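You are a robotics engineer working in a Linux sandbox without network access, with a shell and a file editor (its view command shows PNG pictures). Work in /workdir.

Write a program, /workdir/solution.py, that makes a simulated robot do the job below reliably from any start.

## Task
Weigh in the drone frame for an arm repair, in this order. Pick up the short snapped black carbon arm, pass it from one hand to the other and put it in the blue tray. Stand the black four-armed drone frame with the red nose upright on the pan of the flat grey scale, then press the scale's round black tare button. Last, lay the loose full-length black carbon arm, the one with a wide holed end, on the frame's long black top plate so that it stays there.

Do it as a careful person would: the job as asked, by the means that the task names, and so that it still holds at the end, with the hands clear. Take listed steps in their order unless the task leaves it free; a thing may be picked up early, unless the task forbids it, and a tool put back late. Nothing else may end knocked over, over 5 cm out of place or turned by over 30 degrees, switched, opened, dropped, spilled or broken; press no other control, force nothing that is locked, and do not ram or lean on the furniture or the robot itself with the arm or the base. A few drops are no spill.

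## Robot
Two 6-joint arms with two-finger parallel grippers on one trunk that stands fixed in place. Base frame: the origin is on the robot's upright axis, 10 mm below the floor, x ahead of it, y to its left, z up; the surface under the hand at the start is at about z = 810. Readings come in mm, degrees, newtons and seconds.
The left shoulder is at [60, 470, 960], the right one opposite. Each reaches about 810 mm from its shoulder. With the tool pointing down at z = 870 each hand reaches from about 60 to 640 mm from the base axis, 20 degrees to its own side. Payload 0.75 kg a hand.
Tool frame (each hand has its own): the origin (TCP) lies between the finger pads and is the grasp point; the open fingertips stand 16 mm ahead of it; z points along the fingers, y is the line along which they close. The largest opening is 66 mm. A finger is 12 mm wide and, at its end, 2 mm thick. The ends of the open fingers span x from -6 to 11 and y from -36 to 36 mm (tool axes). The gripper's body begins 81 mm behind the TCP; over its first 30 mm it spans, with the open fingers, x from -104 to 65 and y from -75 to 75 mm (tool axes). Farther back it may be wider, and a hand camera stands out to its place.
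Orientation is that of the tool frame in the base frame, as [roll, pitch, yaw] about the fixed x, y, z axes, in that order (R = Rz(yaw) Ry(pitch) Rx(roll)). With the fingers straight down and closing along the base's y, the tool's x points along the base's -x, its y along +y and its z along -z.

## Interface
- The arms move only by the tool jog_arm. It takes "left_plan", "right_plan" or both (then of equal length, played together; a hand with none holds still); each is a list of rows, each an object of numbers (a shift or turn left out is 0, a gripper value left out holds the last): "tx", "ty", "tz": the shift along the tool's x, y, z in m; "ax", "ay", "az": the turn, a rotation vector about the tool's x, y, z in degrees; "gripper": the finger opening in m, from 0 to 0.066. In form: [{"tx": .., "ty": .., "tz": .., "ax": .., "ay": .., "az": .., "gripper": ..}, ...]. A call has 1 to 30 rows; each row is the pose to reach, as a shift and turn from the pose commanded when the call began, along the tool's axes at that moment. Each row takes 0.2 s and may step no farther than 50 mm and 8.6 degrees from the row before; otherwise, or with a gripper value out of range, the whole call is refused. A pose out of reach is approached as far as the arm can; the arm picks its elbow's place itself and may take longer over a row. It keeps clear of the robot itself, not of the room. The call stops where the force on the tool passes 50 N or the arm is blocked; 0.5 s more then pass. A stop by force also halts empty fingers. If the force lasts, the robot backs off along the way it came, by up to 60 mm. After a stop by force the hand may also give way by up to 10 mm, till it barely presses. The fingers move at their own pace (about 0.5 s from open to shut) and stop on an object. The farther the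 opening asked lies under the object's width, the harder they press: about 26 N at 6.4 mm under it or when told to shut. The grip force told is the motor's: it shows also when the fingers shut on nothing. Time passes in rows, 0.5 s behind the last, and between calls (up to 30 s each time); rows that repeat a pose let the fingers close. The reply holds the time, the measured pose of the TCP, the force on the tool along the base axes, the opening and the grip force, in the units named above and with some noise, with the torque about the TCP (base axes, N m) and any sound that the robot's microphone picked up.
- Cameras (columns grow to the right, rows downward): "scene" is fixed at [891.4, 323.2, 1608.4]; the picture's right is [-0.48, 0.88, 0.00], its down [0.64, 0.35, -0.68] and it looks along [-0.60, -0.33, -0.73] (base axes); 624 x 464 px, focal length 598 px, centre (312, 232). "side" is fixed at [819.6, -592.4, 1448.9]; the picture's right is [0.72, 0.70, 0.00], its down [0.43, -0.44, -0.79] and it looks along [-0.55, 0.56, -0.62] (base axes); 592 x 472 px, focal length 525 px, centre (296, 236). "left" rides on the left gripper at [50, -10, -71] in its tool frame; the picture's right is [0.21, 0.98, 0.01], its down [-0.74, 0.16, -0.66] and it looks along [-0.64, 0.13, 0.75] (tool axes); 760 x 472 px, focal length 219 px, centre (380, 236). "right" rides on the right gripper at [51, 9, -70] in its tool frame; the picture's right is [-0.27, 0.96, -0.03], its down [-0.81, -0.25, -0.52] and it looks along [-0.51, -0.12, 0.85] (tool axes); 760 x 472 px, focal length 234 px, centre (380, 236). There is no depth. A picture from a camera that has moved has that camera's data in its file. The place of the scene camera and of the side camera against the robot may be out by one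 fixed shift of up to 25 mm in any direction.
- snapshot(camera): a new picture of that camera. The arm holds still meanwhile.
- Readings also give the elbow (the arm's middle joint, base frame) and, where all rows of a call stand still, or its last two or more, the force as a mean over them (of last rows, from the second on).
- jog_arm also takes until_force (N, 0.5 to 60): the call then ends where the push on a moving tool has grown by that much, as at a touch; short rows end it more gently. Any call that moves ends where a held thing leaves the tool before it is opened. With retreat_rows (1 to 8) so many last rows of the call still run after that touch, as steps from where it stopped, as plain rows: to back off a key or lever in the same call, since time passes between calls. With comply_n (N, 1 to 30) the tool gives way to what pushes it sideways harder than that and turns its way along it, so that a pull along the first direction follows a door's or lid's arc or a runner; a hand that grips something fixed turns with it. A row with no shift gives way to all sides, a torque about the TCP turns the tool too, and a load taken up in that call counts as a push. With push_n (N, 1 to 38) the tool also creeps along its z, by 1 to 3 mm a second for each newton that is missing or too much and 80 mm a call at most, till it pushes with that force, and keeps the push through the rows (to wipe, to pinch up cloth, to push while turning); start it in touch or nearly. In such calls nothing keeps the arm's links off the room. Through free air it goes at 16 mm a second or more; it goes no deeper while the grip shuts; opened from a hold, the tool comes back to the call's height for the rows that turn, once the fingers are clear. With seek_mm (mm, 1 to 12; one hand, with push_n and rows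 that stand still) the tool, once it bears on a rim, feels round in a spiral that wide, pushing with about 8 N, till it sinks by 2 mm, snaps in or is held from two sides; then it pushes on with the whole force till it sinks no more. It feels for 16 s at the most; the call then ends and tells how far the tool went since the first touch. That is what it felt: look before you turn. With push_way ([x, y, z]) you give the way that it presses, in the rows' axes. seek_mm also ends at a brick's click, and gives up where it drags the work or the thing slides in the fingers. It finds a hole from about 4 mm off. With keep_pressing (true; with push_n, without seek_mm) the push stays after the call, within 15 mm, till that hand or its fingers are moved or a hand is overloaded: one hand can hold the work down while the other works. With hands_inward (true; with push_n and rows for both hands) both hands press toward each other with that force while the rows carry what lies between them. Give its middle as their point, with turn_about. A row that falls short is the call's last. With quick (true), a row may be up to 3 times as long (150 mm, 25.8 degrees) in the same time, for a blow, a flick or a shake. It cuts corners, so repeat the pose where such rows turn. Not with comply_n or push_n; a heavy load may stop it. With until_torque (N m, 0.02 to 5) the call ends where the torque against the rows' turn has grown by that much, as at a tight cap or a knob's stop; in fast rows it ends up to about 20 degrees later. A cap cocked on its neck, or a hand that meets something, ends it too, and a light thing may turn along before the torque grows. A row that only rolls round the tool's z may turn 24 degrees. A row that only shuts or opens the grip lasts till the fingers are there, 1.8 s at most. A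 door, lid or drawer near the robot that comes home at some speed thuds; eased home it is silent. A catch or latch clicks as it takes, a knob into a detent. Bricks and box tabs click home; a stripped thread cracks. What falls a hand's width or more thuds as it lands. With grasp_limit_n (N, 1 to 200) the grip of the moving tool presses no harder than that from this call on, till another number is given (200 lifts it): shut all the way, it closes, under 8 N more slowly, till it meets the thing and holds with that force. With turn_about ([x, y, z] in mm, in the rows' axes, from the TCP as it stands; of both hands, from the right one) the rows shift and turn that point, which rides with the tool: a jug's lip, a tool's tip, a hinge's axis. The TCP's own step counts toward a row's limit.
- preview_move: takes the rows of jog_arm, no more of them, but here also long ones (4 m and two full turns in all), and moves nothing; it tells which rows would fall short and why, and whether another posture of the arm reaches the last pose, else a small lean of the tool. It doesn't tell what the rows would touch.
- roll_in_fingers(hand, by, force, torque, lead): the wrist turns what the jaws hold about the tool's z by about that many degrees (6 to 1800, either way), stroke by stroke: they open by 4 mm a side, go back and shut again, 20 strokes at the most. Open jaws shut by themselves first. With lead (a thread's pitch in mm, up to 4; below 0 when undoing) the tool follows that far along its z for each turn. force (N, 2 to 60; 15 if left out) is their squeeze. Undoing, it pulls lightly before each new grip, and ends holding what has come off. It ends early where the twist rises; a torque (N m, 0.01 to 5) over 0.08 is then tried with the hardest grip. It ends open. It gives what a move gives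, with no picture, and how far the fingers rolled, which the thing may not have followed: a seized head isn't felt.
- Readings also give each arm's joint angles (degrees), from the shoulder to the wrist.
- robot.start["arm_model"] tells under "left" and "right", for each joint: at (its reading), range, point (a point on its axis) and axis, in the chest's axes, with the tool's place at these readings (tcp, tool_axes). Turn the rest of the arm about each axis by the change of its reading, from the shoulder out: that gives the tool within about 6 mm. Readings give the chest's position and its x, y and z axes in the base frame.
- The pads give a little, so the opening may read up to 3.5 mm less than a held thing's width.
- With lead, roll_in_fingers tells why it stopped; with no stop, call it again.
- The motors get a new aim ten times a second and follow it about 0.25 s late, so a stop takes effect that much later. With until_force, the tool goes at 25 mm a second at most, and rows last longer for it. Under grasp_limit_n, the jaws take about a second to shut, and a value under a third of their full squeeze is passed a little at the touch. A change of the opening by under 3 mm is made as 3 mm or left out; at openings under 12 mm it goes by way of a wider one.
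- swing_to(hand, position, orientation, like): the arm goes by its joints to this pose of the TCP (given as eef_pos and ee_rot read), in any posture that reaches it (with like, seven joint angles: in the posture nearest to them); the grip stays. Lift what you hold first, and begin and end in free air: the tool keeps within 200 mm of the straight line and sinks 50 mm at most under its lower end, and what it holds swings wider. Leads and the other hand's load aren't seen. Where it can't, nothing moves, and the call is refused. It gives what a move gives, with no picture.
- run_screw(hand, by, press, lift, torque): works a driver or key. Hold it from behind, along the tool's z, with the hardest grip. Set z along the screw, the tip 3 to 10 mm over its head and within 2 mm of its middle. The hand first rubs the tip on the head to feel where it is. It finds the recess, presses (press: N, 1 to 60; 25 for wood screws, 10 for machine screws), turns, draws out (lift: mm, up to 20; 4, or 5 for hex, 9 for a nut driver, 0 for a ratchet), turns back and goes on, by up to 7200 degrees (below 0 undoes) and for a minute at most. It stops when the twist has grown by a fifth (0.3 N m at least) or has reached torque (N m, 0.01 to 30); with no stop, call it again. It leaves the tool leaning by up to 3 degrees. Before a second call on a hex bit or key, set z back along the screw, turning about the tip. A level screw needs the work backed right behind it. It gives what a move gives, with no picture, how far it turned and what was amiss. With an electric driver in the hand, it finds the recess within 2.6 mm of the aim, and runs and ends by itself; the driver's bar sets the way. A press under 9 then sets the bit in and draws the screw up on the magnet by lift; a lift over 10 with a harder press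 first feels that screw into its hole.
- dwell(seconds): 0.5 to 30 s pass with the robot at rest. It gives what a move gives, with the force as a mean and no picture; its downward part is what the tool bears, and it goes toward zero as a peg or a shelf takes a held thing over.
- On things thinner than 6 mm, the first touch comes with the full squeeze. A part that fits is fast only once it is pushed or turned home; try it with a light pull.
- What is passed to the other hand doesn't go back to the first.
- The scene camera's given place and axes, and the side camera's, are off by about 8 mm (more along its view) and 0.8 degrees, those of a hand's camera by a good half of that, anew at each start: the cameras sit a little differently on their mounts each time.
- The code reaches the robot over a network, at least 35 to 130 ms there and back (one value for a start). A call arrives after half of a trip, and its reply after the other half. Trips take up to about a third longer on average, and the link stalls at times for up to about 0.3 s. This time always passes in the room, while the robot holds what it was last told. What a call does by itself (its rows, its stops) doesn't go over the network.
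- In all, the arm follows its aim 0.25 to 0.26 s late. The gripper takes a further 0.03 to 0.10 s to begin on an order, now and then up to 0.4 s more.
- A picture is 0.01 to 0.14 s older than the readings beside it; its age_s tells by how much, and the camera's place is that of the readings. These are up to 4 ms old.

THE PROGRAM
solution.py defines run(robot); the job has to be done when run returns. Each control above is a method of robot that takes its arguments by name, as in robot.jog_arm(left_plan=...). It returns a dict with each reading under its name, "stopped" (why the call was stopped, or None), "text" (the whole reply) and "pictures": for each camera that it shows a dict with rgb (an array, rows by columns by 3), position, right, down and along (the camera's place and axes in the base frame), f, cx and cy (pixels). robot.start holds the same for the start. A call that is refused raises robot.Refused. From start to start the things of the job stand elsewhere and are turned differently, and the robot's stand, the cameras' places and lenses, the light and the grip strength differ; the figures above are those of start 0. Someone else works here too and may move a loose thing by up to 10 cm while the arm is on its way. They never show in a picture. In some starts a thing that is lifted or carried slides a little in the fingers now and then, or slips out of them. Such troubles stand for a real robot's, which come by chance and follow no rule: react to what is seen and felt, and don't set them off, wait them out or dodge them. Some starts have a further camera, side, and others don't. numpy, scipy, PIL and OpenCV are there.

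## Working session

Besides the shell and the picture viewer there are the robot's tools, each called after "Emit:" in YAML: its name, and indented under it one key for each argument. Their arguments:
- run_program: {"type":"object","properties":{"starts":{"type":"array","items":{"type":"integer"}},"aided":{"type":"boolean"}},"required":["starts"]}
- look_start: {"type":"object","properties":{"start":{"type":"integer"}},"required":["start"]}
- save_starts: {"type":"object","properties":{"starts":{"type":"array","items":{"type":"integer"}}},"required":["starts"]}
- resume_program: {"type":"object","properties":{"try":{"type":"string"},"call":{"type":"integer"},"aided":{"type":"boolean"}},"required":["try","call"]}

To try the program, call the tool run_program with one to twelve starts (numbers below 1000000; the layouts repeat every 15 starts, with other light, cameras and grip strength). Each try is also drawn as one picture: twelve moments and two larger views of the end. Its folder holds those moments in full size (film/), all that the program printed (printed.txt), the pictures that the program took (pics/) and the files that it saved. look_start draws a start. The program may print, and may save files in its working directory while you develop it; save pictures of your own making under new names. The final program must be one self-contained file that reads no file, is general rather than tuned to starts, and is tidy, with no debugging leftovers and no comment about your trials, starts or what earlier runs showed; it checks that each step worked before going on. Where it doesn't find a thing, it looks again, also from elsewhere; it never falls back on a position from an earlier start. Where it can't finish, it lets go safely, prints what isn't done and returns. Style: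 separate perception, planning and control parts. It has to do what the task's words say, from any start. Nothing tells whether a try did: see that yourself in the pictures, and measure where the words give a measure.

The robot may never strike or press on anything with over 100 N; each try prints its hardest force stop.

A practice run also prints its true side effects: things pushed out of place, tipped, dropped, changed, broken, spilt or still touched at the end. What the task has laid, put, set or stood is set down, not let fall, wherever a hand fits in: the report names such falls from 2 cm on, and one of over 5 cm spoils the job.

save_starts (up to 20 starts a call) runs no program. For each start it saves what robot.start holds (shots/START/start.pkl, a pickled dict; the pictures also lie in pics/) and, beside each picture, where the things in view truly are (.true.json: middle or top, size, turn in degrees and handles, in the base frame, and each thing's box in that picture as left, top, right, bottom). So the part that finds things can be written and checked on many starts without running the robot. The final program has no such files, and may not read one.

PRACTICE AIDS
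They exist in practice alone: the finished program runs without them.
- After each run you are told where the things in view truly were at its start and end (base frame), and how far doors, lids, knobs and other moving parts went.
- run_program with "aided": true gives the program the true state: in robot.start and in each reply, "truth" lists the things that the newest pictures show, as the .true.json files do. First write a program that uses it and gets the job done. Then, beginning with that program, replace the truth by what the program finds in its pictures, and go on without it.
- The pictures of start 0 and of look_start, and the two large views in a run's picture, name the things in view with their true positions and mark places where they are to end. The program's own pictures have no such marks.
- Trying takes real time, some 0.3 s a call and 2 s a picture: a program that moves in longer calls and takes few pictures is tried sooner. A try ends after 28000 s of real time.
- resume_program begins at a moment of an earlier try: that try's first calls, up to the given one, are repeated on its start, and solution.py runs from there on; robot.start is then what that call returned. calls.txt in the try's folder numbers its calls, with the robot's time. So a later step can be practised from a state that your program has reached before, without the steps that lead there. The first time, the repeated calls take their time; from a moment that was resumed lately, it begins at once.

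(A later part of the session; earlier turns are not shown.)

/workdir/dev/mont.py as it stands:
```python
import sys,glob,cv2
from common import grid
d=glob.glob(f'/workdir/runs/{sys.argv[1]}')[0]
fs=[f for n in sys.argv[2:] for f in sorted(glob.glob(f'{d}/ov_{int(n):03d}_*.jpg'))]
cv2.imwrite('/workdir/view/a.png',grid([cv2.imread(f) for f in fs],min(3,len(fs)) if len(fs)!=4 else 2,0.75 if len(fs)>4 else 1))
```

Emit:
run_program:
  starts: [1,2,3,10]
  aided: true

```text
start 1: the program ran to its end; ended at 465 s after 249 calls; force stops 3, the hardest at 65 N; side effects: broken arm was dropped, not set down; snapped carbon arm was let fall 8 cm into its place; picture: runs/008_start1/film.png
truly, at the start (base frame, mm): snapped carbon arm middle [464.0, -353.0, 792.0], turned 90.0 degrees; parts tray top [350.0, 311.0, 792.0], turned 87.0 degrees; drone frame middle [639.0, -67.0, 807.0], turned -83.0 degrees; bench scale pan top [413.0, -49.0, 808.0], turned -87.0 degrees; bench scale tare button middle [312.0, -109.0, 809.0], slid to -0.0 (shut 0.0, open 2.0); spare carbon arm middle [351.0, -289.0, 792.0], turned -79.0 degrees; carbon top plate middle [626.0, -68.0, 821.0], turned -83.0 degrees; bench scale middle [395.0, -50.0, 799.0], turned -87.0 degrees; parts tray middle [350.0, 311.0, 801.0], turned 87.0 degrees; drone battery socket middle [571.0, -79.0, 819.0], turned -83.0 degrees; rear left drone arm middle [596.0, -14.0, 796.0], turned 135.0 degrees; crosswise carbon strip end middle [575.0, 263.0, 790.0], turned to 0.0 degrees (shut -100.0, open 100.0); crosswise carbon strip middle [548.0, 333.0, 790.0], turned -69.0 degrees; woven carbon strip end middle [615.0, 259.0, 790.0], turned to -0.0 degrees (shut -100.0, open 100.0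); middle plate with press nuts middle [647.0, -66.0, 801.0], turned -83.0 degrees; rear right drone arm middle [610.0, -128.0, 796.0], turned -121.0 degrees
truly, at the end (base frame, mm): snapped carbon arm middle [408.0, -31.0, 810.0], turned 99.0 degrees; parts tray top [350.0, 311.0, 792.0], turned 87.0 degrees; drone frame middle [639.0, -67.0, 807.0], turned -83.0 degrees; bench scale pan top [426.0, -7.0, 808.0], turned -76.0 degrees; bench scale tare button middle [339.0, -86.0, 809.0], slid to -0.0 (shut 0.0, open 2.0); spare carbon arm middle [351.0, -289.0, 792.0], turned -79.0 degrees; carbon top plate middle [626.0, -68.0, 821.0], turned -83.0 degrees; parts tray middle [350.0, 311.0, 801.0], turned 87.0 degrees; crosswise carbon strip middle [548.0, 333.0, 790.0], turned -69.0 degrees; crosswise carbon strip end middle [575.0, 263.0, 790.0], turned to 0.0 degrees (shut -100.0, open 100.0); woven carbon strip middle [624.0, 334.0, 790.0], turned -97.0 degrees; battery checker middle [608.0, -380.0, 803.0], turned -91.0 degrees; woven carbon strip end middle [615.0, 259.0, 790.0], turned to -0.0 degrees (shut -100.0, open 100.0); lengthwise carbon strip middle [668.0, 350.0, 790.0], turned -66.0 degrees; bench scale middle [409.0, -11.0, 799.0], turned -76.0 degrees; main plug of the large battery middle [649.0, -483.0, 794.0], turned 71.0 degrees
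truly, parts that move: bench scale tare button slides from 0 (shut) to 2 (open) mm: -0 at the start, -0 to -0 on the way, -0 at the end; crosswise carbon strip end turns from -100 (shut) to 100 (open) degrees: 0 at the start, 0 to 0 on the way, 0 at the end; woven carbon strip end turns from -100 (shut) to 100 (open) degrees: -0 at the start, -0 to -0 on the way, -0 at the end; lengthwise carbon strip end turns from -100 (shut) to 100 (open) degrees: -0 at the start, -0 to -0 on the way, -0 at the end; flight camera turns from 5 (shut) to 50 (open) degrees: 35 at the start, 35 to 35 on the way, 35 at the end
Trouble: the left hand shut to 0 mm and so missed the snapped arm.
Trouble: the left hand shut to 0 mm and so missed the snapped arm.
Trouble: the left hand shut to 0 mm and so missed the snapped arm.
Trouble: the left hand shut to 0 mm and so missed the snapped arm.
Trouble: the left hand shut to 0 mm and so missed the snapped arm.
Trouble: the left hand shut to 0 mm and so missed the snapped arm.
Trouble: the left hand shut to 0 mm and so missed the snapped arm.
Trouble: the right arm was stopped: stopped in row 5 (right hand): the arm was blocked (hand on something outside); the commanded pose is now the measured one.
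Trouble: the left hand shut to 0 mm and so missed the snapped arm.
Trouble: the left hand shut to 0 mm and so missed the snapped arm.
Trouble: the left hand shut to 0 mm and so missed the snapped arm.
Trouble: the left hand shut to 0 mm and so missed the snapped arm.
Trouble: the left hand shut to 0 mm and so missed the snapped arm.
Trouble: the right arm was stopped: stopped in row 6 (right hand): the force on the tool passed its limit at 50 N (the readings are from after the stop); the commanded pose is now the measured one.
Trouble: the right arm was stopped: stopped in row 5 (right hand): the force on the tool passed its limit at 50 N (the readings are from after the stop); the commanded pose is now the measured one.
Trouble: the left hand shut to 0 mm and so missed the snapped arm.
Trouble: the left hand shut to 0 mm and so missed the snapped arm.
Not done: pass the snapped arm from hand to hand and put it in the tray.
Not done: stand the drone frame on the scale.
Not done: press the tare button.
Not done: lay the spare arm on the frame's top plate.

start 2: the program ran to its end; ended at 801 s after 449 calls; force stops 5, the hardest at 59 N; side effects: none; picture: runs/008_start2/film.png
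truly, at the start (base frame, mm): snapped carbon arm middle [486.0, -221.0, 805.0], turned -71.0 degrees; parts tray top [298.0, 339.0, 805.0], turned -62.0 degrees; drone frame middle [645.0, 50.0, 820.0], turned -81.0 degrees; bench scale pan top [416.0, 54.0, 820.0], turned -82.0 degrees; bench scale tare button middle [321.0, -15.0, 821.0], slid to -0.0 (shut 0.0, open 2.0); spare carbon arm middle [445.0, -93.0, 805.0], turned 156.0 degrees; carbon top plate middle [633.0, 48.0, 834.0], turned -81.0 degrees; bench scale middle [398.0, 51.0, 811.0], turned -82.0 degrees; parts tray middle [298.0, 339.0, 813.0], turned -62.0 degrees; drone battery socket middle [578.0, 35.0, 831.0], turned -81.0 degrees; rear left drone arm middle [601.0, 100.0, 809.0], turned 137.0 degrees; crosswise carbon strip end middle [515.0, 368.0, 803.0], turned to 0.0 degrees (shut -100.0, open 100.0); throttle stick middle [716.0, -736.0, 861.0], turned to -25.0 degrees (shut -25.0, open 25.0); radio controller middle [727.0, -781.0, 834.0], turned -92.0 degrees; left stick gimbal middle [727.0, -736.0, 842.0], turned to 0.0 degrees (shut -22.0, open 22.0); controller power button middle [723.0, -781.0, 845.0], slid to -0.0 (shut 0.0, open 2.0)
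truly, at the end (base frame, mm): snapped carbon arm middle [296.0, 333.0, 809.0], turned -63.0 degrees; parts tray top [289.0, 334.0, 805.0], turned -62.0 degrees; drone frame middle [415.0, 50.0, 838.0], turned -83.0 degrees; bench scale pan top [416.0, 54.0, 820.0], turned -81.0 degrees; bench scale tare button middle [321.0, -16.0, 821.0], slid to -0.0 (shut 0.0, open 2.0); spare carbon arm middle [445.0, -93.0, 805.0], turned 156.0 degrees; carbon top plate middle [403.0, 48.0, 852.0], turned -83.0 degrees; parts tray middle [289.0, 334.0, 813.0], turned -62.0 degrees; crosswise carbon strip end middle [515.0, 368.0, 803.0], turned to 0.0 degrees (shut -100.0, open 100.0); crosswise carbon strip middle [539.0, 439.0, 803.0], turned -108.0 degrees; rear left drone arm middle [373.0, 102.0, 827.0], turned 135.0 degrees; front left drone arm middle [461.0, 113.0, 827.0], turned 59.0 degrees; woven carbon strip end middle [616.0, 364.0, 803.0], turned to -0.0 degrees (shut -100.0, open 100.0); drone battery socket middle [348.0, 38.0, 849.0], turned -83.0 degrees; woven carbon strip middle [616.0, 439.0, 803.0], turned -90.0 degrees; plate screw middle [356.0, 29.0, 851.0], turned -83.0 degrees
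truly, parts that move: bench scale tare button slides from 0 (shut) to 2 (open) mm: -0 at the start, -0 to 2 on the way, -0 at the end; crosswise carbon strip end turns from -100 (shut) to 100 (open) degrees: 0 at the start, 0 to 0 on the way, 0 at the end; throttle stick turns from -25 (shut) to 25 (open) degrees: -25 at the start, -25 to -25 on the way, -25 at the end; left stick gimbal turns from -22 (shut) to 22 (open) degrees: 0 at the start, 0 to 0 on the way, 0 at the end; controller power button slides from 0 (shut) to 2 (open) mm: -0 at the start, -0 to -0 on the way, -0 at the end; woven carbon strip end turns from -100 (shut) to 100 (open) degrees: -0 at the start, -0 to -0 on the way, -0 at the end; lengthwise carbon strip end turns from -100 (shut) to 100 (open) degrees: -0 at the start, -0 to -0 on the way, -0 at the end; flight camera turns from 5 (shut) to 50 (open) degrees: 35 at the start, 35 to 35 on the way, 35 at the end
Trouble: the right arm was stopped: stopped in row 3 (right hand): the force on the tool passed its limit at 59 N (the readings are from after the stop); the commanded pose is now the measured one.
Trouble: the right arm was stopped: stopped in row 4 (right hand): the force on the tool passed its limit at 50 N (the readings are from after the stop); the commanded pose is now the measured one.
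Trouble: the right arm was stopped: stopped in row 4 (right hand): the force on the tool passed its limit at 50 N (the readings are from after the stop); the commanded pose is now the measured one.
Trouble: the right arm was stopped: stopped in row 3 (right hand): the force on the tool passed its limit at 50 N (the readings are from after the stop); the commanded pose is now the measured one.
Trouble: the right hand shut to 0 mm and so missed the spare arm.
Trouble: the spare arm does not stay in sight.
Trouble: the spare arm does not stay in sight.
Trouble: the spare arm does not stay in sight.
Trouble: the spare arm does not stay in sight.
Trouble: the spare arm does not stay in sight.
Trouble: the spare arm does not stay in sight.
Trouble: the right arm was stopped: stopped in row 15 (right hand): the force on the tool passed its limit at 59 N (the readings are from after the stop); the commanded pose is now the measured one.
Trouble: the right hand shut to 0 mm and so missed the spare arm.
Trouble: the right hand shut to 0 mm and so missed the spare arm.
Not done: lay the spare arm on the frame's top plate.

start 3: the program ran to its end; ended at 195 s after 116 calls; force stops 0; side effects: none; picture: runs/008_start3/film.png
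truly, at the start (base frame, mm): snapped carbon arm middle [383.0, -183.0, 797.0], turned 146.0 degrees; parts tray top [449.0, 319.0, 797.0], turned 167.0 degrees; drone frame middle [646.0, 87.0, 812.0], turned -84.0 degrees; bench scale pan top [418.0, 90.0, 813.0], turned -89.0 degrees; bench scale tare button middle [315.0, 33.0, 814.0], slid to -0.0 (shut 0.0, open 2.0); spare carbon arm middle [340.0, -74.0, 797.0], turned -150.0 degrees; carbon top plate middle [633.0, 86.0, 826.0], turned -84.0 degrees; bench scale middle [400.0, 89.0, 804.0], turned -89.0 degrees; parts tray middle [449.0, 319.0, 806.0], turned 167.0 degrees; drone battery socket middle [578.0, 76.0, 824.0], turned -84.0 degrees; rear left drone arm middle [604.0, 140.0, 801.0], turned 134.0 degrees; crosswise carbon strip end middle [535.0, 425.0, 795.0], turned to 0.0 degrees (shut -100.0, open 100.0); battery checker middle [606.0, -199.0, 808.0], turned -34.0 degrees; rear right drone arm middle [616.0, 27.0, 801.0], turned -122.0 degrees
truly, at the end (base frame, mm): snapped carbon arm middle [446.0, 322.0, 801.0], turned 168.0 degrees; parts tray top [449.0, 319.0, 797.0], turned 167.0 degrees; drone frame middle [411.0, 89.0, 830.0], turned -90.0 degrees; bench scale pan top [418.0, 90.0, 813.0], turned -89.0 degrees; bench scale tare button middle [315.0, 33.0, 814.0], slid to -0.0 (shut 0.0, open 2.0); spare carbon arm middle [400.0, 91.0, 848.0], turned -91.0 degrees; carbon top plate middle [399.0, 89.0, 844.0], turned -90.0 degrees; parts tray middle [449.0, 319.0, 806.0], turned 167.0 degrees; rear left drone arm middle [375.0, 147.0, 819.0], turned 128.0 degrees; crosswise carbon strip end middle [535.0, 425.0, 795.0], turned to 0.0 degrees (shut -100.0, open 100.0); drone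 battery socket middle [342.0, 86.0, 842.0], turned -90.0 degrees; front left drone arm middle [464.0, 146.0, 819.0], turned 52.0 degrees; plate screw middle [350.0, 76.0, 843.0], turned -90.0 degrees; plate screw middle [448.0, 103.0, 843.0], turned -90.0 degrees; plate screw middle [463.0, 103.0, 848.0], turned -90.0 degrees; middle plate with press nuts middle [420.0, 89.0, 824.0], turned -90.0 degrees
truly, parts that move: bench scale tare button slides from 0 (shut) to 2 (open) mm: -0 at the start, -0 to 2 on the way, -0 at the end; crosswise carbon strip end turns from -100 (shut) to 100 (open) degrees: 0 at the start, 0 to 0 on the way, 0 at the end; woven carbon strip end turns from -100 (shut) to 100 (open) degrees: -0 at the start, -0 to -0 on the way, -0 at the end; flight camera turns from 5 (shut) to 50 (open) degrees: 35 at the start, 35 to 35 on the way, 35 at the end
The job is done.

start 10: the program ran to its end; ended at 184 s after 110 calls; force stops 0; side effects: none; picture: runs/008_start10/film.png
truly, at the start (base frame, mm): snapped carbon arm middle [334.0, -119.0, 807.0], turned -72.0 degrees; parts tray top [373.0, 441.0, 807.0], turned 139.0 degrees; drone frame middle [637.0, 96.0, 821.0], turned -81.0 degrees; bench scale pan top [414.0, 105.0, 822.0], turned -68.0 degrees; bench scale tare button middle [338.0, 15.0, 823.0], slid to -0.0 (shut 0.0, open 2.0); spare carbon arm middle [487.0, -180.0, 807.0], turned 29.0 degrees; carbon top plate middle [625.0, 94.0, 836.0], turned -81.0 degrees; bench scale middle [397.0, 98.0, 813.0], turned -68.0 degrees; drone battery socket middle [570.0, 82.0, 833.0], turned -81.0 degrees; rear right drone arm middle [610.0, 34.0, 810.0], turned -119.0 degrees; battery checker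 middle [630.0, -189.0, 817.0], turned -119.0 degrees; rear left drone arm middle [593.0, 147.0, 810.0], turned 137.0 degrees; parts tray middle [373.0, 441.0, 816.0], turned 139.0 degrees; middle plate with press nuts middle [646.0, 98.0, 815.0], turned -81.0 degrees; crosswise carbon strip end middle [494.0, 426.0, 805.0], turned to -0.0 degrees (shut -100.0, open 100.0); front right drone arm middle [698.0, 48.0, 810.0], turned -43.0 degrees
truly, at the end (base frame, mm): snapped carbon arm middle [374.0, 443.0, 811.0], turned -41.0 degrees; parts tray top [369.0, 437.0, 807.0], turned 140.0 degrees; drone frame middle [411.0, 107.0, 839.0], turned -68.0 degrees; bench scale pan top [412.0, 104.0, 822.0], turned -68.0 degrees; bench scale tare button middle [336.0, 15.0, 823.0], slid to -0.0 (shut 0.0, open 2.0); spare carbon arm middle [399.0, 97.0, 857.0], turned 85.0 degrees; carbon top plate middle [399.0, 102.0, 854.0], turned -68.0 degrees; parts tray middle [369.0, 437.0, 816.0], turned 140.0 degrees; crosswise carbon strip end middle [494.0, 426.0, 805.0], turned to -0.0 degrees (shut -100.0, open 100.0); rear left drone arm middle [356.0, 146.0, 828.0], turned 150.0 degrees; front left drone arm middle [438.0, 180.0, 828.0], turned 74.0 degrees; carbon nose plate middle [461.0, 128.0, 860.0], turned -68.0 degrees; red camera guards middle [466.0, 130.0, 841.0], turned -68.0 degrees; flight camera middle [472.0, 132.0, 845.0], turned to 35.0 degrees (shut 5.0, open 50.0); middle plate with press nuts middle [419.0, 110.0, 833.0], turned -68.0 degrees; crosswise carbon strip middle [548.0, 477.0, 805.0], turned -136.0 degrees
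truly, parts that move: bench scale tare button slides from 0 (shut) to 2 (open) mm: -0 at the start, -0 to -0 on the way, -0 at the end; crosswise carbon strip end turns from -100 (shut) to 100 (open) degrees: -0 at the start, -0 to -0 on the way, -0 at the end; woven carbon strip end turns from -100 (shut) to 100 (open) degrees: -0 at the start, -0 to -0 on the way, -0 at the end; lengthwise carbon strip end turns from -100 (shut) to 100 (open) degrees: -0 at the start, -0 to -0 on the way, -0 at the end; flight camera turns from 5 (shut) to 50 (open) degrees: 35 at the start, 35 to 35 on the way, 35 at the end
The job is done.
```

```bash
cat > /workdir/dev/lg <<'E'
#!/bin/bash
# lg run from to
sed -z 's/\n        miss/ miss/g' /workdir/runs/$1/log.txt | sed 's/stopped in row.*hand): the force on the tool changed.*/STOP/; s/  */ /g; s/\[ /[/g' | awk -v a=$2 -v b=$3 '{ if (match($0,/#[0-9]+/)) n=substr($0,RSTART+1,RLENGTH-1)+0; if (n>=a && n<=b) print }' | cut -c1-${4:-150}
E
chmod +x /workdir/dev/lg; cd /workdir/dev; ./lg 008_start1 0 30; grep -A8 END ../runs/008_start1/log.txt | head -1; python3 mont.py 008_start1 $(grep "PIC" ../runs/008_start1/log.txt | sed -n '7,12p' | sed 's/.*#\([0-9]*\).*/\1/')
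```

```text
SURVEY
 #0 PIC scene: tr* 0.98/1.0/1 dr 0.98/1.0/1 tr 0.98/1.0/0 sc 0.89/1.0/10 sp 0.99/1.0/5 sn 0.98/1.0/1
 #0 PIC side: dr* 0.98/1.0/0 sc* 0.92/1.0/1 sp* 0.98/1.0/0 sn* 0.97/1.0/1 dr 0.98/1.0/0 tr 0.99/1.0/4 sc 0.92/1.0/2 sp 0.98/1.0/0 sn 0.97/1.0/1
 #0 PIC right: fi 0.74/10 dr 0.98/0.6/1 tr 0.86/0.5/11 sc 0.92/0.7/3 sp 0.99/1.0/1 sn 0.99/0.6/2
 #0 PIC left: fi 0.77/1 dr 0.82/0.2/8 tr* 0.98/1.0/125,8 sc! 0.90/0.8/172,47 sc! 0.76/0.4/77 sp* 0.92/0.7/166,2 sn* 0.95/1.0/141,6
PUT_SNAPPED_ARM_IN_TRAY
PICK snapped arm
 plan snapped arm right cost 0.1 (450.2,-398.6,17.2 y88 t30,-0)
APPROACH snapped arm
 #3 t15 l n13 [316.8 350.7 995.5] F [12. -6. 5.] gap 66.0 66.0 miss [1. -0.8 -0.1] 0.2deg q [24. -11. 115. 1. 79. 2.] 
 #4 t19 r n20 [429.2 -451.1 898.2] F [3. -1. 6.] gap 34.1 66.0 miss [-0.8 -0.5 -1.5] 0.2deg q [-11. 13. 110. 30. 66. 65.] 
 #5 PIC right: fi 0.74/0 sn 0.93/1.0/28
 snapped arm seen (461.7,-371.8,-0.1 y89 t-1,0) true [464. -353. 790. 795.] 90.0 0
 #6 t22 r n7 [463.6 -402.9 839.3] F [-12. 0. 3.] gap 34.1 66.0 miss [-0. -0.4 0.8] 0.6deg q [-4. 25. 105. 34. 59. 66.] 
 #7 PIC right: fi 0.74/0 sn 0.91/1.0/5
 snapped arm seen (462.1,-371.6,-0.1 y89 t-1,0) true [464. -353. 790. 795.] 90.0 0
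 #8 t24 r n5 [461.5 -383.4 811.6] F [3. -0. 5.] gap 34.1 66.0 miss [0.4 -0.9 -0.8] 0.3deg q [-1. 28. 107. 36. 54. 65.] 
 #9 t25 r n3 [461.2 -382.7 806. ] F [3. -0. 6.] gap 34.1 66.0 miss [-0.4 0.6 -0.4] 0.1deg q [-1. 29. 107. 36. 53. 64.] 
 #10 t26 r n5 {'until_force': 4.0} [461.4 -382.9 802.5] F [3. -1. 0.] gap 33.8 66.0 STOP
 #11 t28 r n5 {'until_force': 4.0} [461.8 -382.2 802.2] F [4. 0. 1.] gap 33.8 66.0 STOP
 TOUCH miss 2.8
 #12 t30 r n7 [460. -382.3 802.4] F [4. -2. -0.] gap 13.4 66.0 
 GRASP snapped arm 13.4
 #13 t32 r n5 [457.2 -383.5 829. ] F [-2. 1. -10.] gap 13.4 66.0 miss [-2.2 -0.5 1.6] 0.7deg q [-1. 26. 106. 34. 57. 68.] 
 #14 PIC right: sn 0.86/0.7/3
 snapped arm seen (457.2,-373.6,28.2 y90 t-7,1) [4. -0.1 -3.9 0.1 -5.6 0.1] true [460. -353. 816. 822.] 90.0 1
HAND_OVER
CARRY snapped arm
 #15 t34 r n3 [456.9 -383.5 841.3] F [-2. -0. -8.] gap 13.4 66.0 miss [0. -0. 0.] 0.1deg q [-1. 24. 106. 33. 58. 69.] 
 #16 t37 r n16 [396.5 -8.4 848.7] F [-7. -7. 4.] gap 13.4 66.0 miss [0.1 1.6 3.7] 0.5deg q [45. 37. 84. 40. 41. 107.] 
 #17 PIC right: sc! 0.98/0.3/50 sn 0.79/0.7/4
 snapped arm seen (420.5,2.1,49.0 y90 t-2,-1) [6. -0.1 -5.1 -0.2 -7.6 -0.4] true [400. 21. 836. 850.] 91.0 7
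 #18 t42 l n21 [416.3 127.2 921.7] F [-13. 9. 0.] gap 13.4 34.1 
 #19 t44 l n6 [437.6 87. 904.8] F [-12. 10. 1.] gap 13.4 34.1 miss [3.3 0.6 -4.3] 0.6deg q [33. 28. 91. 49. 49. 95.] 
 #20 PIC left: fi 0.74/0
 snapped arm NOT SEEN (420.3,1.8,48.7 y90 t-2,-1) [5.9 -0.1 -5.1 -0.2 -7.6 -0.3] true [400. 21. 836. 850.] 91.0 7
 #21 t46 l n6 [437.6 47.7 861.3] F [-12. 12. 4.] gap 13.4 34.1 miss [2.3 0.9 -2.1] 0.3deg q [37. 36. 86. 52. 44. 94.] 
 #22 PIC right: sn 0.84/0.7/8
 #23 PIC left: fi 0.69/0
 snapped arm seen (420.2,2.0,50.0 y90 t-4,-0) [7.7 0.3 -6.4 0.6 -9.7 0.1] true [400. 21. 836. 850.] 91.0 7
 #24 t49 l n4 [437.6 29.6 842.1] F [-12. 13. 5.] gap 13.4 33.9 miss [1.6 2.4 0.8] 0.2deg q [38. 40. 84. 57. 42. 91.] 
 #25 t50 l n3 [437.9 26.9 843. ] F [-12. 14. 5.] gap 13.4 33.8 miss [1.9 -0.3 1.8] 0.3deg q [38. 40. 83. 57. 42. 91.] 
 #26 t51 l n3 [438.5 25.1 843.6] F [7. -2. 5.] gap 13.4 33.8 miss [2.5 -2.1 2.5] 0.8deg q [39. 40. 83. 57. 42. 90.] 
 #27 t52 l n3 [435.6 25.3 843.3] F [1. 1. 5.] gap 13.4 33.7 miss [-0.5 -1.9 2. ] 0.4deg q [39. 40. 84. 57. 42. 90.] 
 #28 t55 l n7 [431.2 24.4 840.5] F [-9. 6. 4.] gap 13.4 0.0 
 #29 t58 l n7 [433. 26. 840.2] F [1. 1. -0.] gap 13.5 33.4 
TROUBLE the left hand shut to 0 mm and so missed the snapped arm
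 #30 t60 l n7 [431.8 68.3 875.8] F [14. -11. -6.] gap 13.5 33.8 miss [-1.3 1.3 -8.5] 1.0deg q [35. 32. 90. 55. 47. 90.] 
PUT_SNAPPED_ARM_IN_TRAY
HAND_OVER
END bench 790.4 arms [-3.4  0.9  1.   1.9 -1.3 -4.7 -1.1 -1.  15.7  0. ] [  1.   -0.8  -0.3  -0.9  -2.1   1.1 -15.1  12.2  -2.8  -0.1] sizes [1.2 0. ] [ 0.1 -1.6] [-0.3  1.2] [1.1 0.5] [-1.2  0.9]
```

View /workdir/view/a.png

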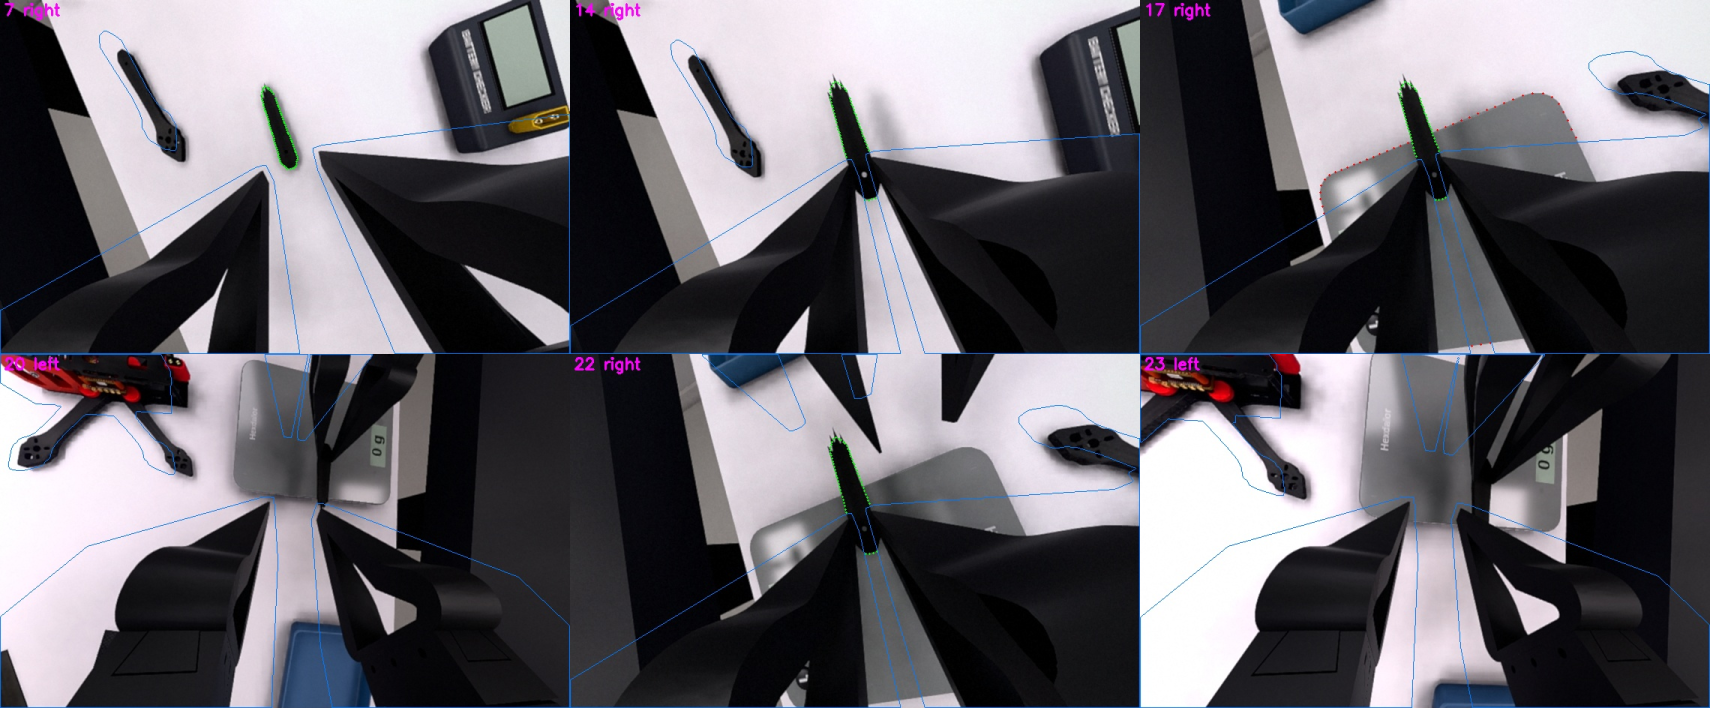

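```bash
cd /workdir/dev; wc -l parts/*.py debug.py; cat parts/00_head.py parts/10_geometry.py parts/20_models.py
```

```text
   26 parts/00_head.py
  113 parts/10_geometry.py
  166 parts/20_models.py
  270 parts/30_vision.py
   70 parts/40_estimator.py
  206 parts/50_world.py
  123 parts/60_eyes.py
  200 parts/70_planning.py
  178 parts/80_control.py
  255 parts/90_job.py
   80 debug.py
 1687 total
"""Weigh in a drone frame for an arm repair.

The snapped arm is passed from hand to hand into the blue tray, the frame is stood on the scale,
the scale is tared, and the spare arm is laid on the frame's top plate.

Perception fits the outlines of the things to the pictures and feeds every fit and every touch
into one least-squares estimate, which yields the places and sizes of the things, the height of
the bench, and the errors of the cameras and of the arms' readings. Planning chooses hands and
poses from that estimate. Control moves the soft arms. The job checks each step and repeats it
where a thing was moved, has slid or has slipped out.
"""

import contextlib
import itertools
from dataclasses import dataclass
from functools import partial

import cv2
import numpy as np
from scipy import linalg, ndimage
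from scipy.spatial.transform import Rotation

HANDS = ("right", "left")
OTHER_HAND = {"right": "left", "left": "right"}


# ======================================================================
# Geometry (millimetres and degrees; poses are 4 x 4 matrices)
# ======================================================================

def rotation(vector):
    return cv2.Rodrigues(np.radians(np.asarray(vector, float)))[0]


def rotation_vector(matrix):
    return np.degrees(Rotation.from_matrix(matrix).as_rotvec())


def pose(axes=None, place=(0, 0, 0)):
    result = np.eye(4)
    if axes is not None:
        result[:3, :3] = axes
    result[:3, 3] = place
    return result


def flat_pose(x, y, z, yaw):
    return pose(rotation([0, 0, yaw]), [x, y, z])


def small_motion(values):
    """The pose of three shifts and a rotation vector."""
    return pose(rotation(values[3:6]), values[:3])


def inverse(frame):
    return pose(frame[:3, :3].T, -frame[:3, :3].T @ frame[:3, 3])


def apply(frame, points):
    return np.asarray(points, float) @ frame[:3, :3].T + frame[:3, 3]


def shifted(frame, shift):
    return pose(frame[:3, :3], frame[:3, 3] + shift)


def raised(frame, height):
    return shifted(frame, [0, 0, height])


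def withdrawn(tool, distance):
    return shifted(tool, -distance * tool[:3, 2])


def heading(vector):
    return float(np.degrees(np.arctan2(vector[1], vector[0])))


def yaw_of(frame):
    return heading(frame[:2, 0])


def wrapped(angle):
    return (angle + 180.0) % 360.0 - 180.0


def unit(vectors):
    return vectors / np.maximum(np.linalg.norm(vectors, axis=-1, keepdims=True), 1e-9)


def separation(a, b):
    """Distance and angle between two poses."""
    return (float(np.linalg.norm(a[:3, 3] - b[:3, 3])),
            float(np.linalg.norm(rotation_vector(a[:3, :3].T @ b[:3, :3]))))


def between(a, b, share):
    turn = rotation_vector(a[:3, :3].T @ b[:3, :3])
    return pose(a[:3, :3] @ rotation(turn * share), a[:3, 3] + share * (b[:3, 3] - a[:3, 3]))


def mirrored(half):
    """A counter-clockwise outline from its half at y >= 0, given along growing x."""
    half = np.array(half, float)
    return np.vstack([half * [1, -1], half[::-1]])


def rounded_box(length, width, radius=0.01, middle=(0, 0)):
    corners = []
    for quarter, signs in enumerate([(1, 1), (-1, 1), (-1, -1), (1, -1)]):
        angles = np.radians(90 * quarter + np.linspace(0, 90, 7 if radius > 1 else 2))
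        centre = np.array(signs) * [length / 2 - radius, width / 2 - radius]
        corners.append(centre + radius * np.column_stack([np.cos(angles), np.sin(angles)]))
    return np.vstack(corners) + middle


def at_height(outline, z):
    return np.column_stack([outline, np.broadcast_to(z, len(outline))])


def placed(outline, x, y, yaw):
    return apply(flat_pose(x, y, 0, yaw), at_height(outline, 0.0))[:, :2]


def along_outline(outline, step):
    """Evenly spaced points of a counter-clockwise outline, and their outward normals."""
    ring = np.vstack([outline, outline[:1]])
    run = np.r_[0, np.cumsum(np.linalg.norm(np.diff(ring, axis=0), axis=1))]
    count = max(8, round(run[-1] / step))

    def at(offset):
        stations = ((np.arange(count) + 0.5) * run[-1] / count + offset) % run[-1]
        return np.column_stack([np.interp(stations, run, ring[:, k]) for k in (0, 1)])

    tangents = unit(at(1.0) - at(-1.0))
    return at(0.0), np.column_stack([tangents[:, 1], -tangents[:, 0]])


# ======================================================================
# Models of the things and of the robot
# ======================================================================

@dataclass
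class Slab:
    """An upright prism. Its contrast is 1 if darker than its ground, -1 if lighter, 0 if it only hides."""
    outline: np.ndarray
    low: float
    high: float
    contrast: int = 1
    step: float = 3.0
    foot_inset: float = 0.0
    shadowed: bool = False

    def __post_init__(self):
        points, self.normals = along_outline(self.outline, self.step)
        self.top = at_height(points, self.high)
        self.foot = at_height(points - self.foot_inset * self.normals, self.low)
        self.corners = np.vstack([at_height(self.outline, self.low), at_height(self.outline, self.high)])


@dataclass
class Shape:
    """The nominal form of a thing, with its origin on the surface under its middle."""
    slabs: list
    search_heights: tuple
    search_cell: float
    search_colour: tuple = (0.33, 0.33, 0.33)
    glossy: bool = False

    def __post_init__(self):
        self.corners = np.vstack([slab.corners for slab in self.slabs])
        self.height = self.corners[:, 2].max()
        self.radius = np.linalg.norm(self.corners[:, :2], axis=1).max()


SNAPPED, SPARE, FRAME, SCALE, TRAY = "snapped arm", "spare arm", "drone frame", "scale", "tray"
CARBON = (SNAPPED, SPARE, FRAME)

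CARBON_THICKNESS = 5.0
SNAPPED_OUTLINE = mirrored([(-38.5, 3.3), (-31, 7.5), (-3.5, 6.5), (27.5, 5.6), (33.5, 3.2), (36.5, 0.5)])
ARM_OUTLINE = mirrored([(-62.5, 3.3), (-55, 7.5), (-27.5, 6.5), (-0.5, 5.6), (16.5, 6.3), (24.5, 8.5),
                        (30.5, 12), (33.5, 12.7), (37.5, 12), (41.5, 12.7), (45.5, 11.7), (61, 2.5), (62.5, 0.5)])
FRAME_ARMS = [(-35.5, 56.8, 128), (-35.5, -56.8, -128), (53.1, 56.8, 52), (53.1, -56.8, -52)]
FRAME_HUB = np.array([8.8, 0.0, 0.0])
TOP_PLATE_MIDDLE = np.array([-12.0, 0.0, 32.3])
TOP_PLATE_HALF_SIZE = np.array([53.5, 21.5])
FRAME_NOSE = Slab(rounded_box(42, 42, middle=(60, 0)), 0, 46, contrast=0)
FRAME_SOCKET = Slab(rounded_box(20, 14, middle=(-70, -4)), 20, 37, contrast=0)
PAN_MIDDLE = np.array([18.0, 0.0, 18.0])
PAN_HALF_SIZE = np.array([70.0, 73.0])
BUTTON_TOP = np.array([-86.0, -55.0, 21.0])
BUTTON_TRAVEL = 2.0
BUTTON = Slab(rounded_box(18, 18, 8.99, BUTTON_TOP[:2]), 18, 20.5, step=4)
DISPLAY_MIDDLE = np.array([-86.0, 0.0, 18.3])
DIGIT_LENGTH, UNIT_LENGTH = 10.0, 16.0
TRAY_FLOOR = np.array([0.0, 0.0, 4.0])
TRAY_HALF_FLOOR = np.array([100.0, 55.0])

SHAPES = {
    FRAME: Shape([Slab(placed(ARM_OUTLINE, *arm), 4, 9, step=4) for arm in FRAME_ARMS]
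                 + [Slab(rounded_box(126, 44, middle=(-5, 0)), 0, 33, contrast=0),
                    Slab(rounded_box(70, 60, middle=FRAME_HUB[:2]), 0, 18, contrast=0),
                    FRAME_NOSE, FRAME_SOCKET], search_heights=(4, 9), search_cell=3.0),
    TRAY: Shape([Slab(rounded_box(210, 120, 8), 0, 22, step=7, foot_inset=3)],
                search_heights=(2, 22), search_cell=5.0, search_colour=(1, 0, -1)),
    SCALE: Shape([Slab(rounded_box(220, 170, 20), 14.5, 17.5, step=7, shadowed=True), BUTTON,
                  Slab(rounded_box(24, 60, middle=DISPLAY_MIDDLE[:2]), 18.2, 18.3, contrast=-1, step=7)],
                 search_heights=(17, 17), search_cell=2.5, glossy=True),
    SPARE: Shape([Slab(ARM_OUTLINE, 0, CARBON_THICKNESS)], search_heights=(0, 5), search_cell=2.0),
    SNAPPED: Shape([Slab(SNAPPED_OUTLINE, 0, CARBON_THICKNESS, step=2)], search_heights=(0, 5), search_cell=2.0),
}
# What a thing can rest on: the middle of that surface and half its size.
SURFACES = {SCALE: (np.array([0.0, 0.0, PAN_MIDDLE[2]]), np.array([110.0, 85.0])),
            TRAY: (TRAY_FLOOR, TRAY_HALF_FLOOR),
            FRAME: (TOP_PLATE_MIDDLE, TOP_PLATE_HALF_SIZE)}

BEARER = {SNAPPED: TRAY, FRAME: SCALE, SPARE: FRAME}
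BALANCE_POINT = {SNAPPED: np.array([-3.0, 0.0, 0.0]), SPARE: np.array([8.0, 0.0, 0.0])}

WIDEST_GAP = 66.0
OPEN_GAP = {SNAPPED: 34.0, SPARE: 34.0, FRAME: WIDEST_GAP}
GRIPPED_WIDTH = {SNAPPED: (6, 19), SPARE: (6, 19), FRAME: (25, 52)}
FINGER_END = np.array([(0, 0, 16), (8.5, 0, 16), (0, 1.8, 16), (8.5, 1.8, 16),
                       (-19.2, 1.4, -24), (19.4, 1.4, -24), (-19.2, 18.3, -24), (16.9, 18.3, -24)])
FINGER_HULL = np.array([(-3, -1.5, 17.5), (10, -1.5, 17.5), (-3, 3.5, 17.5), (10, 3.5, 17.5),
                        (-32, -1.5, -50), (31, -1.5, -50), (-32, 32, -50), (31, 32, -50),
                        (-32, -1.5, -90), (-32, 45, -90), (18, -1.5, -90), (18, 45, -90)])
FINGER_TIP = np.array([(-6, 0, 16), (8.5, 0, 16)], float)


def box_corners(xs, ys, zs):
    return np.array(list(itertools.product(xs, ys, zs)), float)


HAND_BODY = [box_corners((-40, 45), (-76, 76), (-125, -81)),
             box_corners((-106, -30), (-28, 28), (-150, -81)),
             box_corners((30, 75), (-30, 30), (-111, -58))]

HAND_CORNERS = np.vstack([box_corners([-104], (-25, 0, 25), [-100]), box_corners((-40, 20), (-75, 75), [-81]),
                          box_corners([68], (-20, 20), [-64])])


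def both_fingers(points, gap):
    return [(points + [0, gap / 2, 0]) * [1, side, 1] for side in (1, -1)]


class Kinematics:
    """An arm with waist, shoulder, elbow and a three-axis wrist, from the robot's arm model."""

    def __init__(self, model, chest):
        self.used = [k for k, axis in enumerate(model["axis"]) if np.any(axis)]
        self.limits = np.array(model["range"])[self.used]
        self.points = apply(chest, np.array(model["point"])[self.used])
        self.axes = unit(np.array(model["axis"])[self.used]) @ chest[:3, :3].T
        self.tool = chest @ pose(Rotation.from_matrix(np.transpose(model["tool_axes"])).as_matrix(), model["tcp"])
        self.tool, self.points, self.axes = self.chain(-np.array(model["at"])[self.used])
        self.shoulder, elbow, wrist = self.points[[1, 2, 4]]
        self.upper_arm, self.forearm = elbow - self.shoulder, wrist - elbow
        self.length = np.linalg.norm(self.upper_arm) + np.linalg.norm(self.forearm)
        self.wrist_in_tool = apply(inverse(self.tool), wrist)

    def chain(self, joints):
        """The tool's pose, and a point and the direction of every joint's axis."""
        link, points, axes = np.eye(4), [], []
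        for point, axis, angle in zip(self.points, self.axes, joints):
            points.append(link[:3, :3] @ point + link[:3, 3])
            axes.append(link[:3, :3] @ axis)
            turn = rotation(axis * angle)
            link = link @ pose(turn, point - turn @ point)
        return link @ self.tool, np.array(points), np.array(axes)

    def forward(self, joints):
        return self.chain(joints)[0]

    def levers(self, joints):
        """The lever, in metres, with which a weight at the tool turns each joint forward."""
        tool, points, axes = self.chain(joints)
        return -np.cross(axes, tool[:3, 3] - points)[:, 2] / 1000

    def spare_reach(self, tool):
        return self.length - np.linalg.norm(apply(tool, self.wrist_in_tool) - self.shoulder)

    def backward(self, tool):
        """Joint angles for a pose with the elbow up; the arm is stretched where it is too far."""
        def angle_about(axis, start, end):
            return np.degrees(np.arctan2(axis @ np.cross(start, end), start @ end - (axis @ start) * (axis @ end)))

        axes = self.axes
        span = apply(tool, self.wrist_in_tool) - self.shoulder
        upper, fore = np.linalg.norm(self.upper_arm), np.linalg.norm(self.forearm)
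        bend = np.degrees(np.arccos(np.clip((span @ span - upper ** 2 - fore ** 2) / (2 * upper * fore), -1, 1)))
        waist = angle_about(axes[0], np.cross(axes[1], [0, 0, 1]), span)
        elbow = bend - angle_about(axes[2], self.upper_arm, self.forearm)
        swivel, fold = rotation(axes[0] * waist), rotation(axes[2] * elbow)
        shoulder = angle_about(axes[1], self.upper_arm + fold @ self.forearm, swivel.T @ span)
        rest = (swivel @ rotation(axes[1] * shoulder) @ fold).T @ tool[:3, :3] @ self.tool[:3, :3].T
        pointing = rest @ axes[5]
        roll = angle_about(axes[3], np.cross(axes[4], axes[5]), pointing)
        rest = rotation(-axes[3] * roll) @ rest
        pitch = angle_about(axes[4], axes[5], rest @ axes[5])
        twist = angle_about(axes[5], axes[4], rotation(-axes[4] * pitch) @ rest @ axes[4])
        return np.array([waist, shoulder, elbow, roll, pitch, twist])
```

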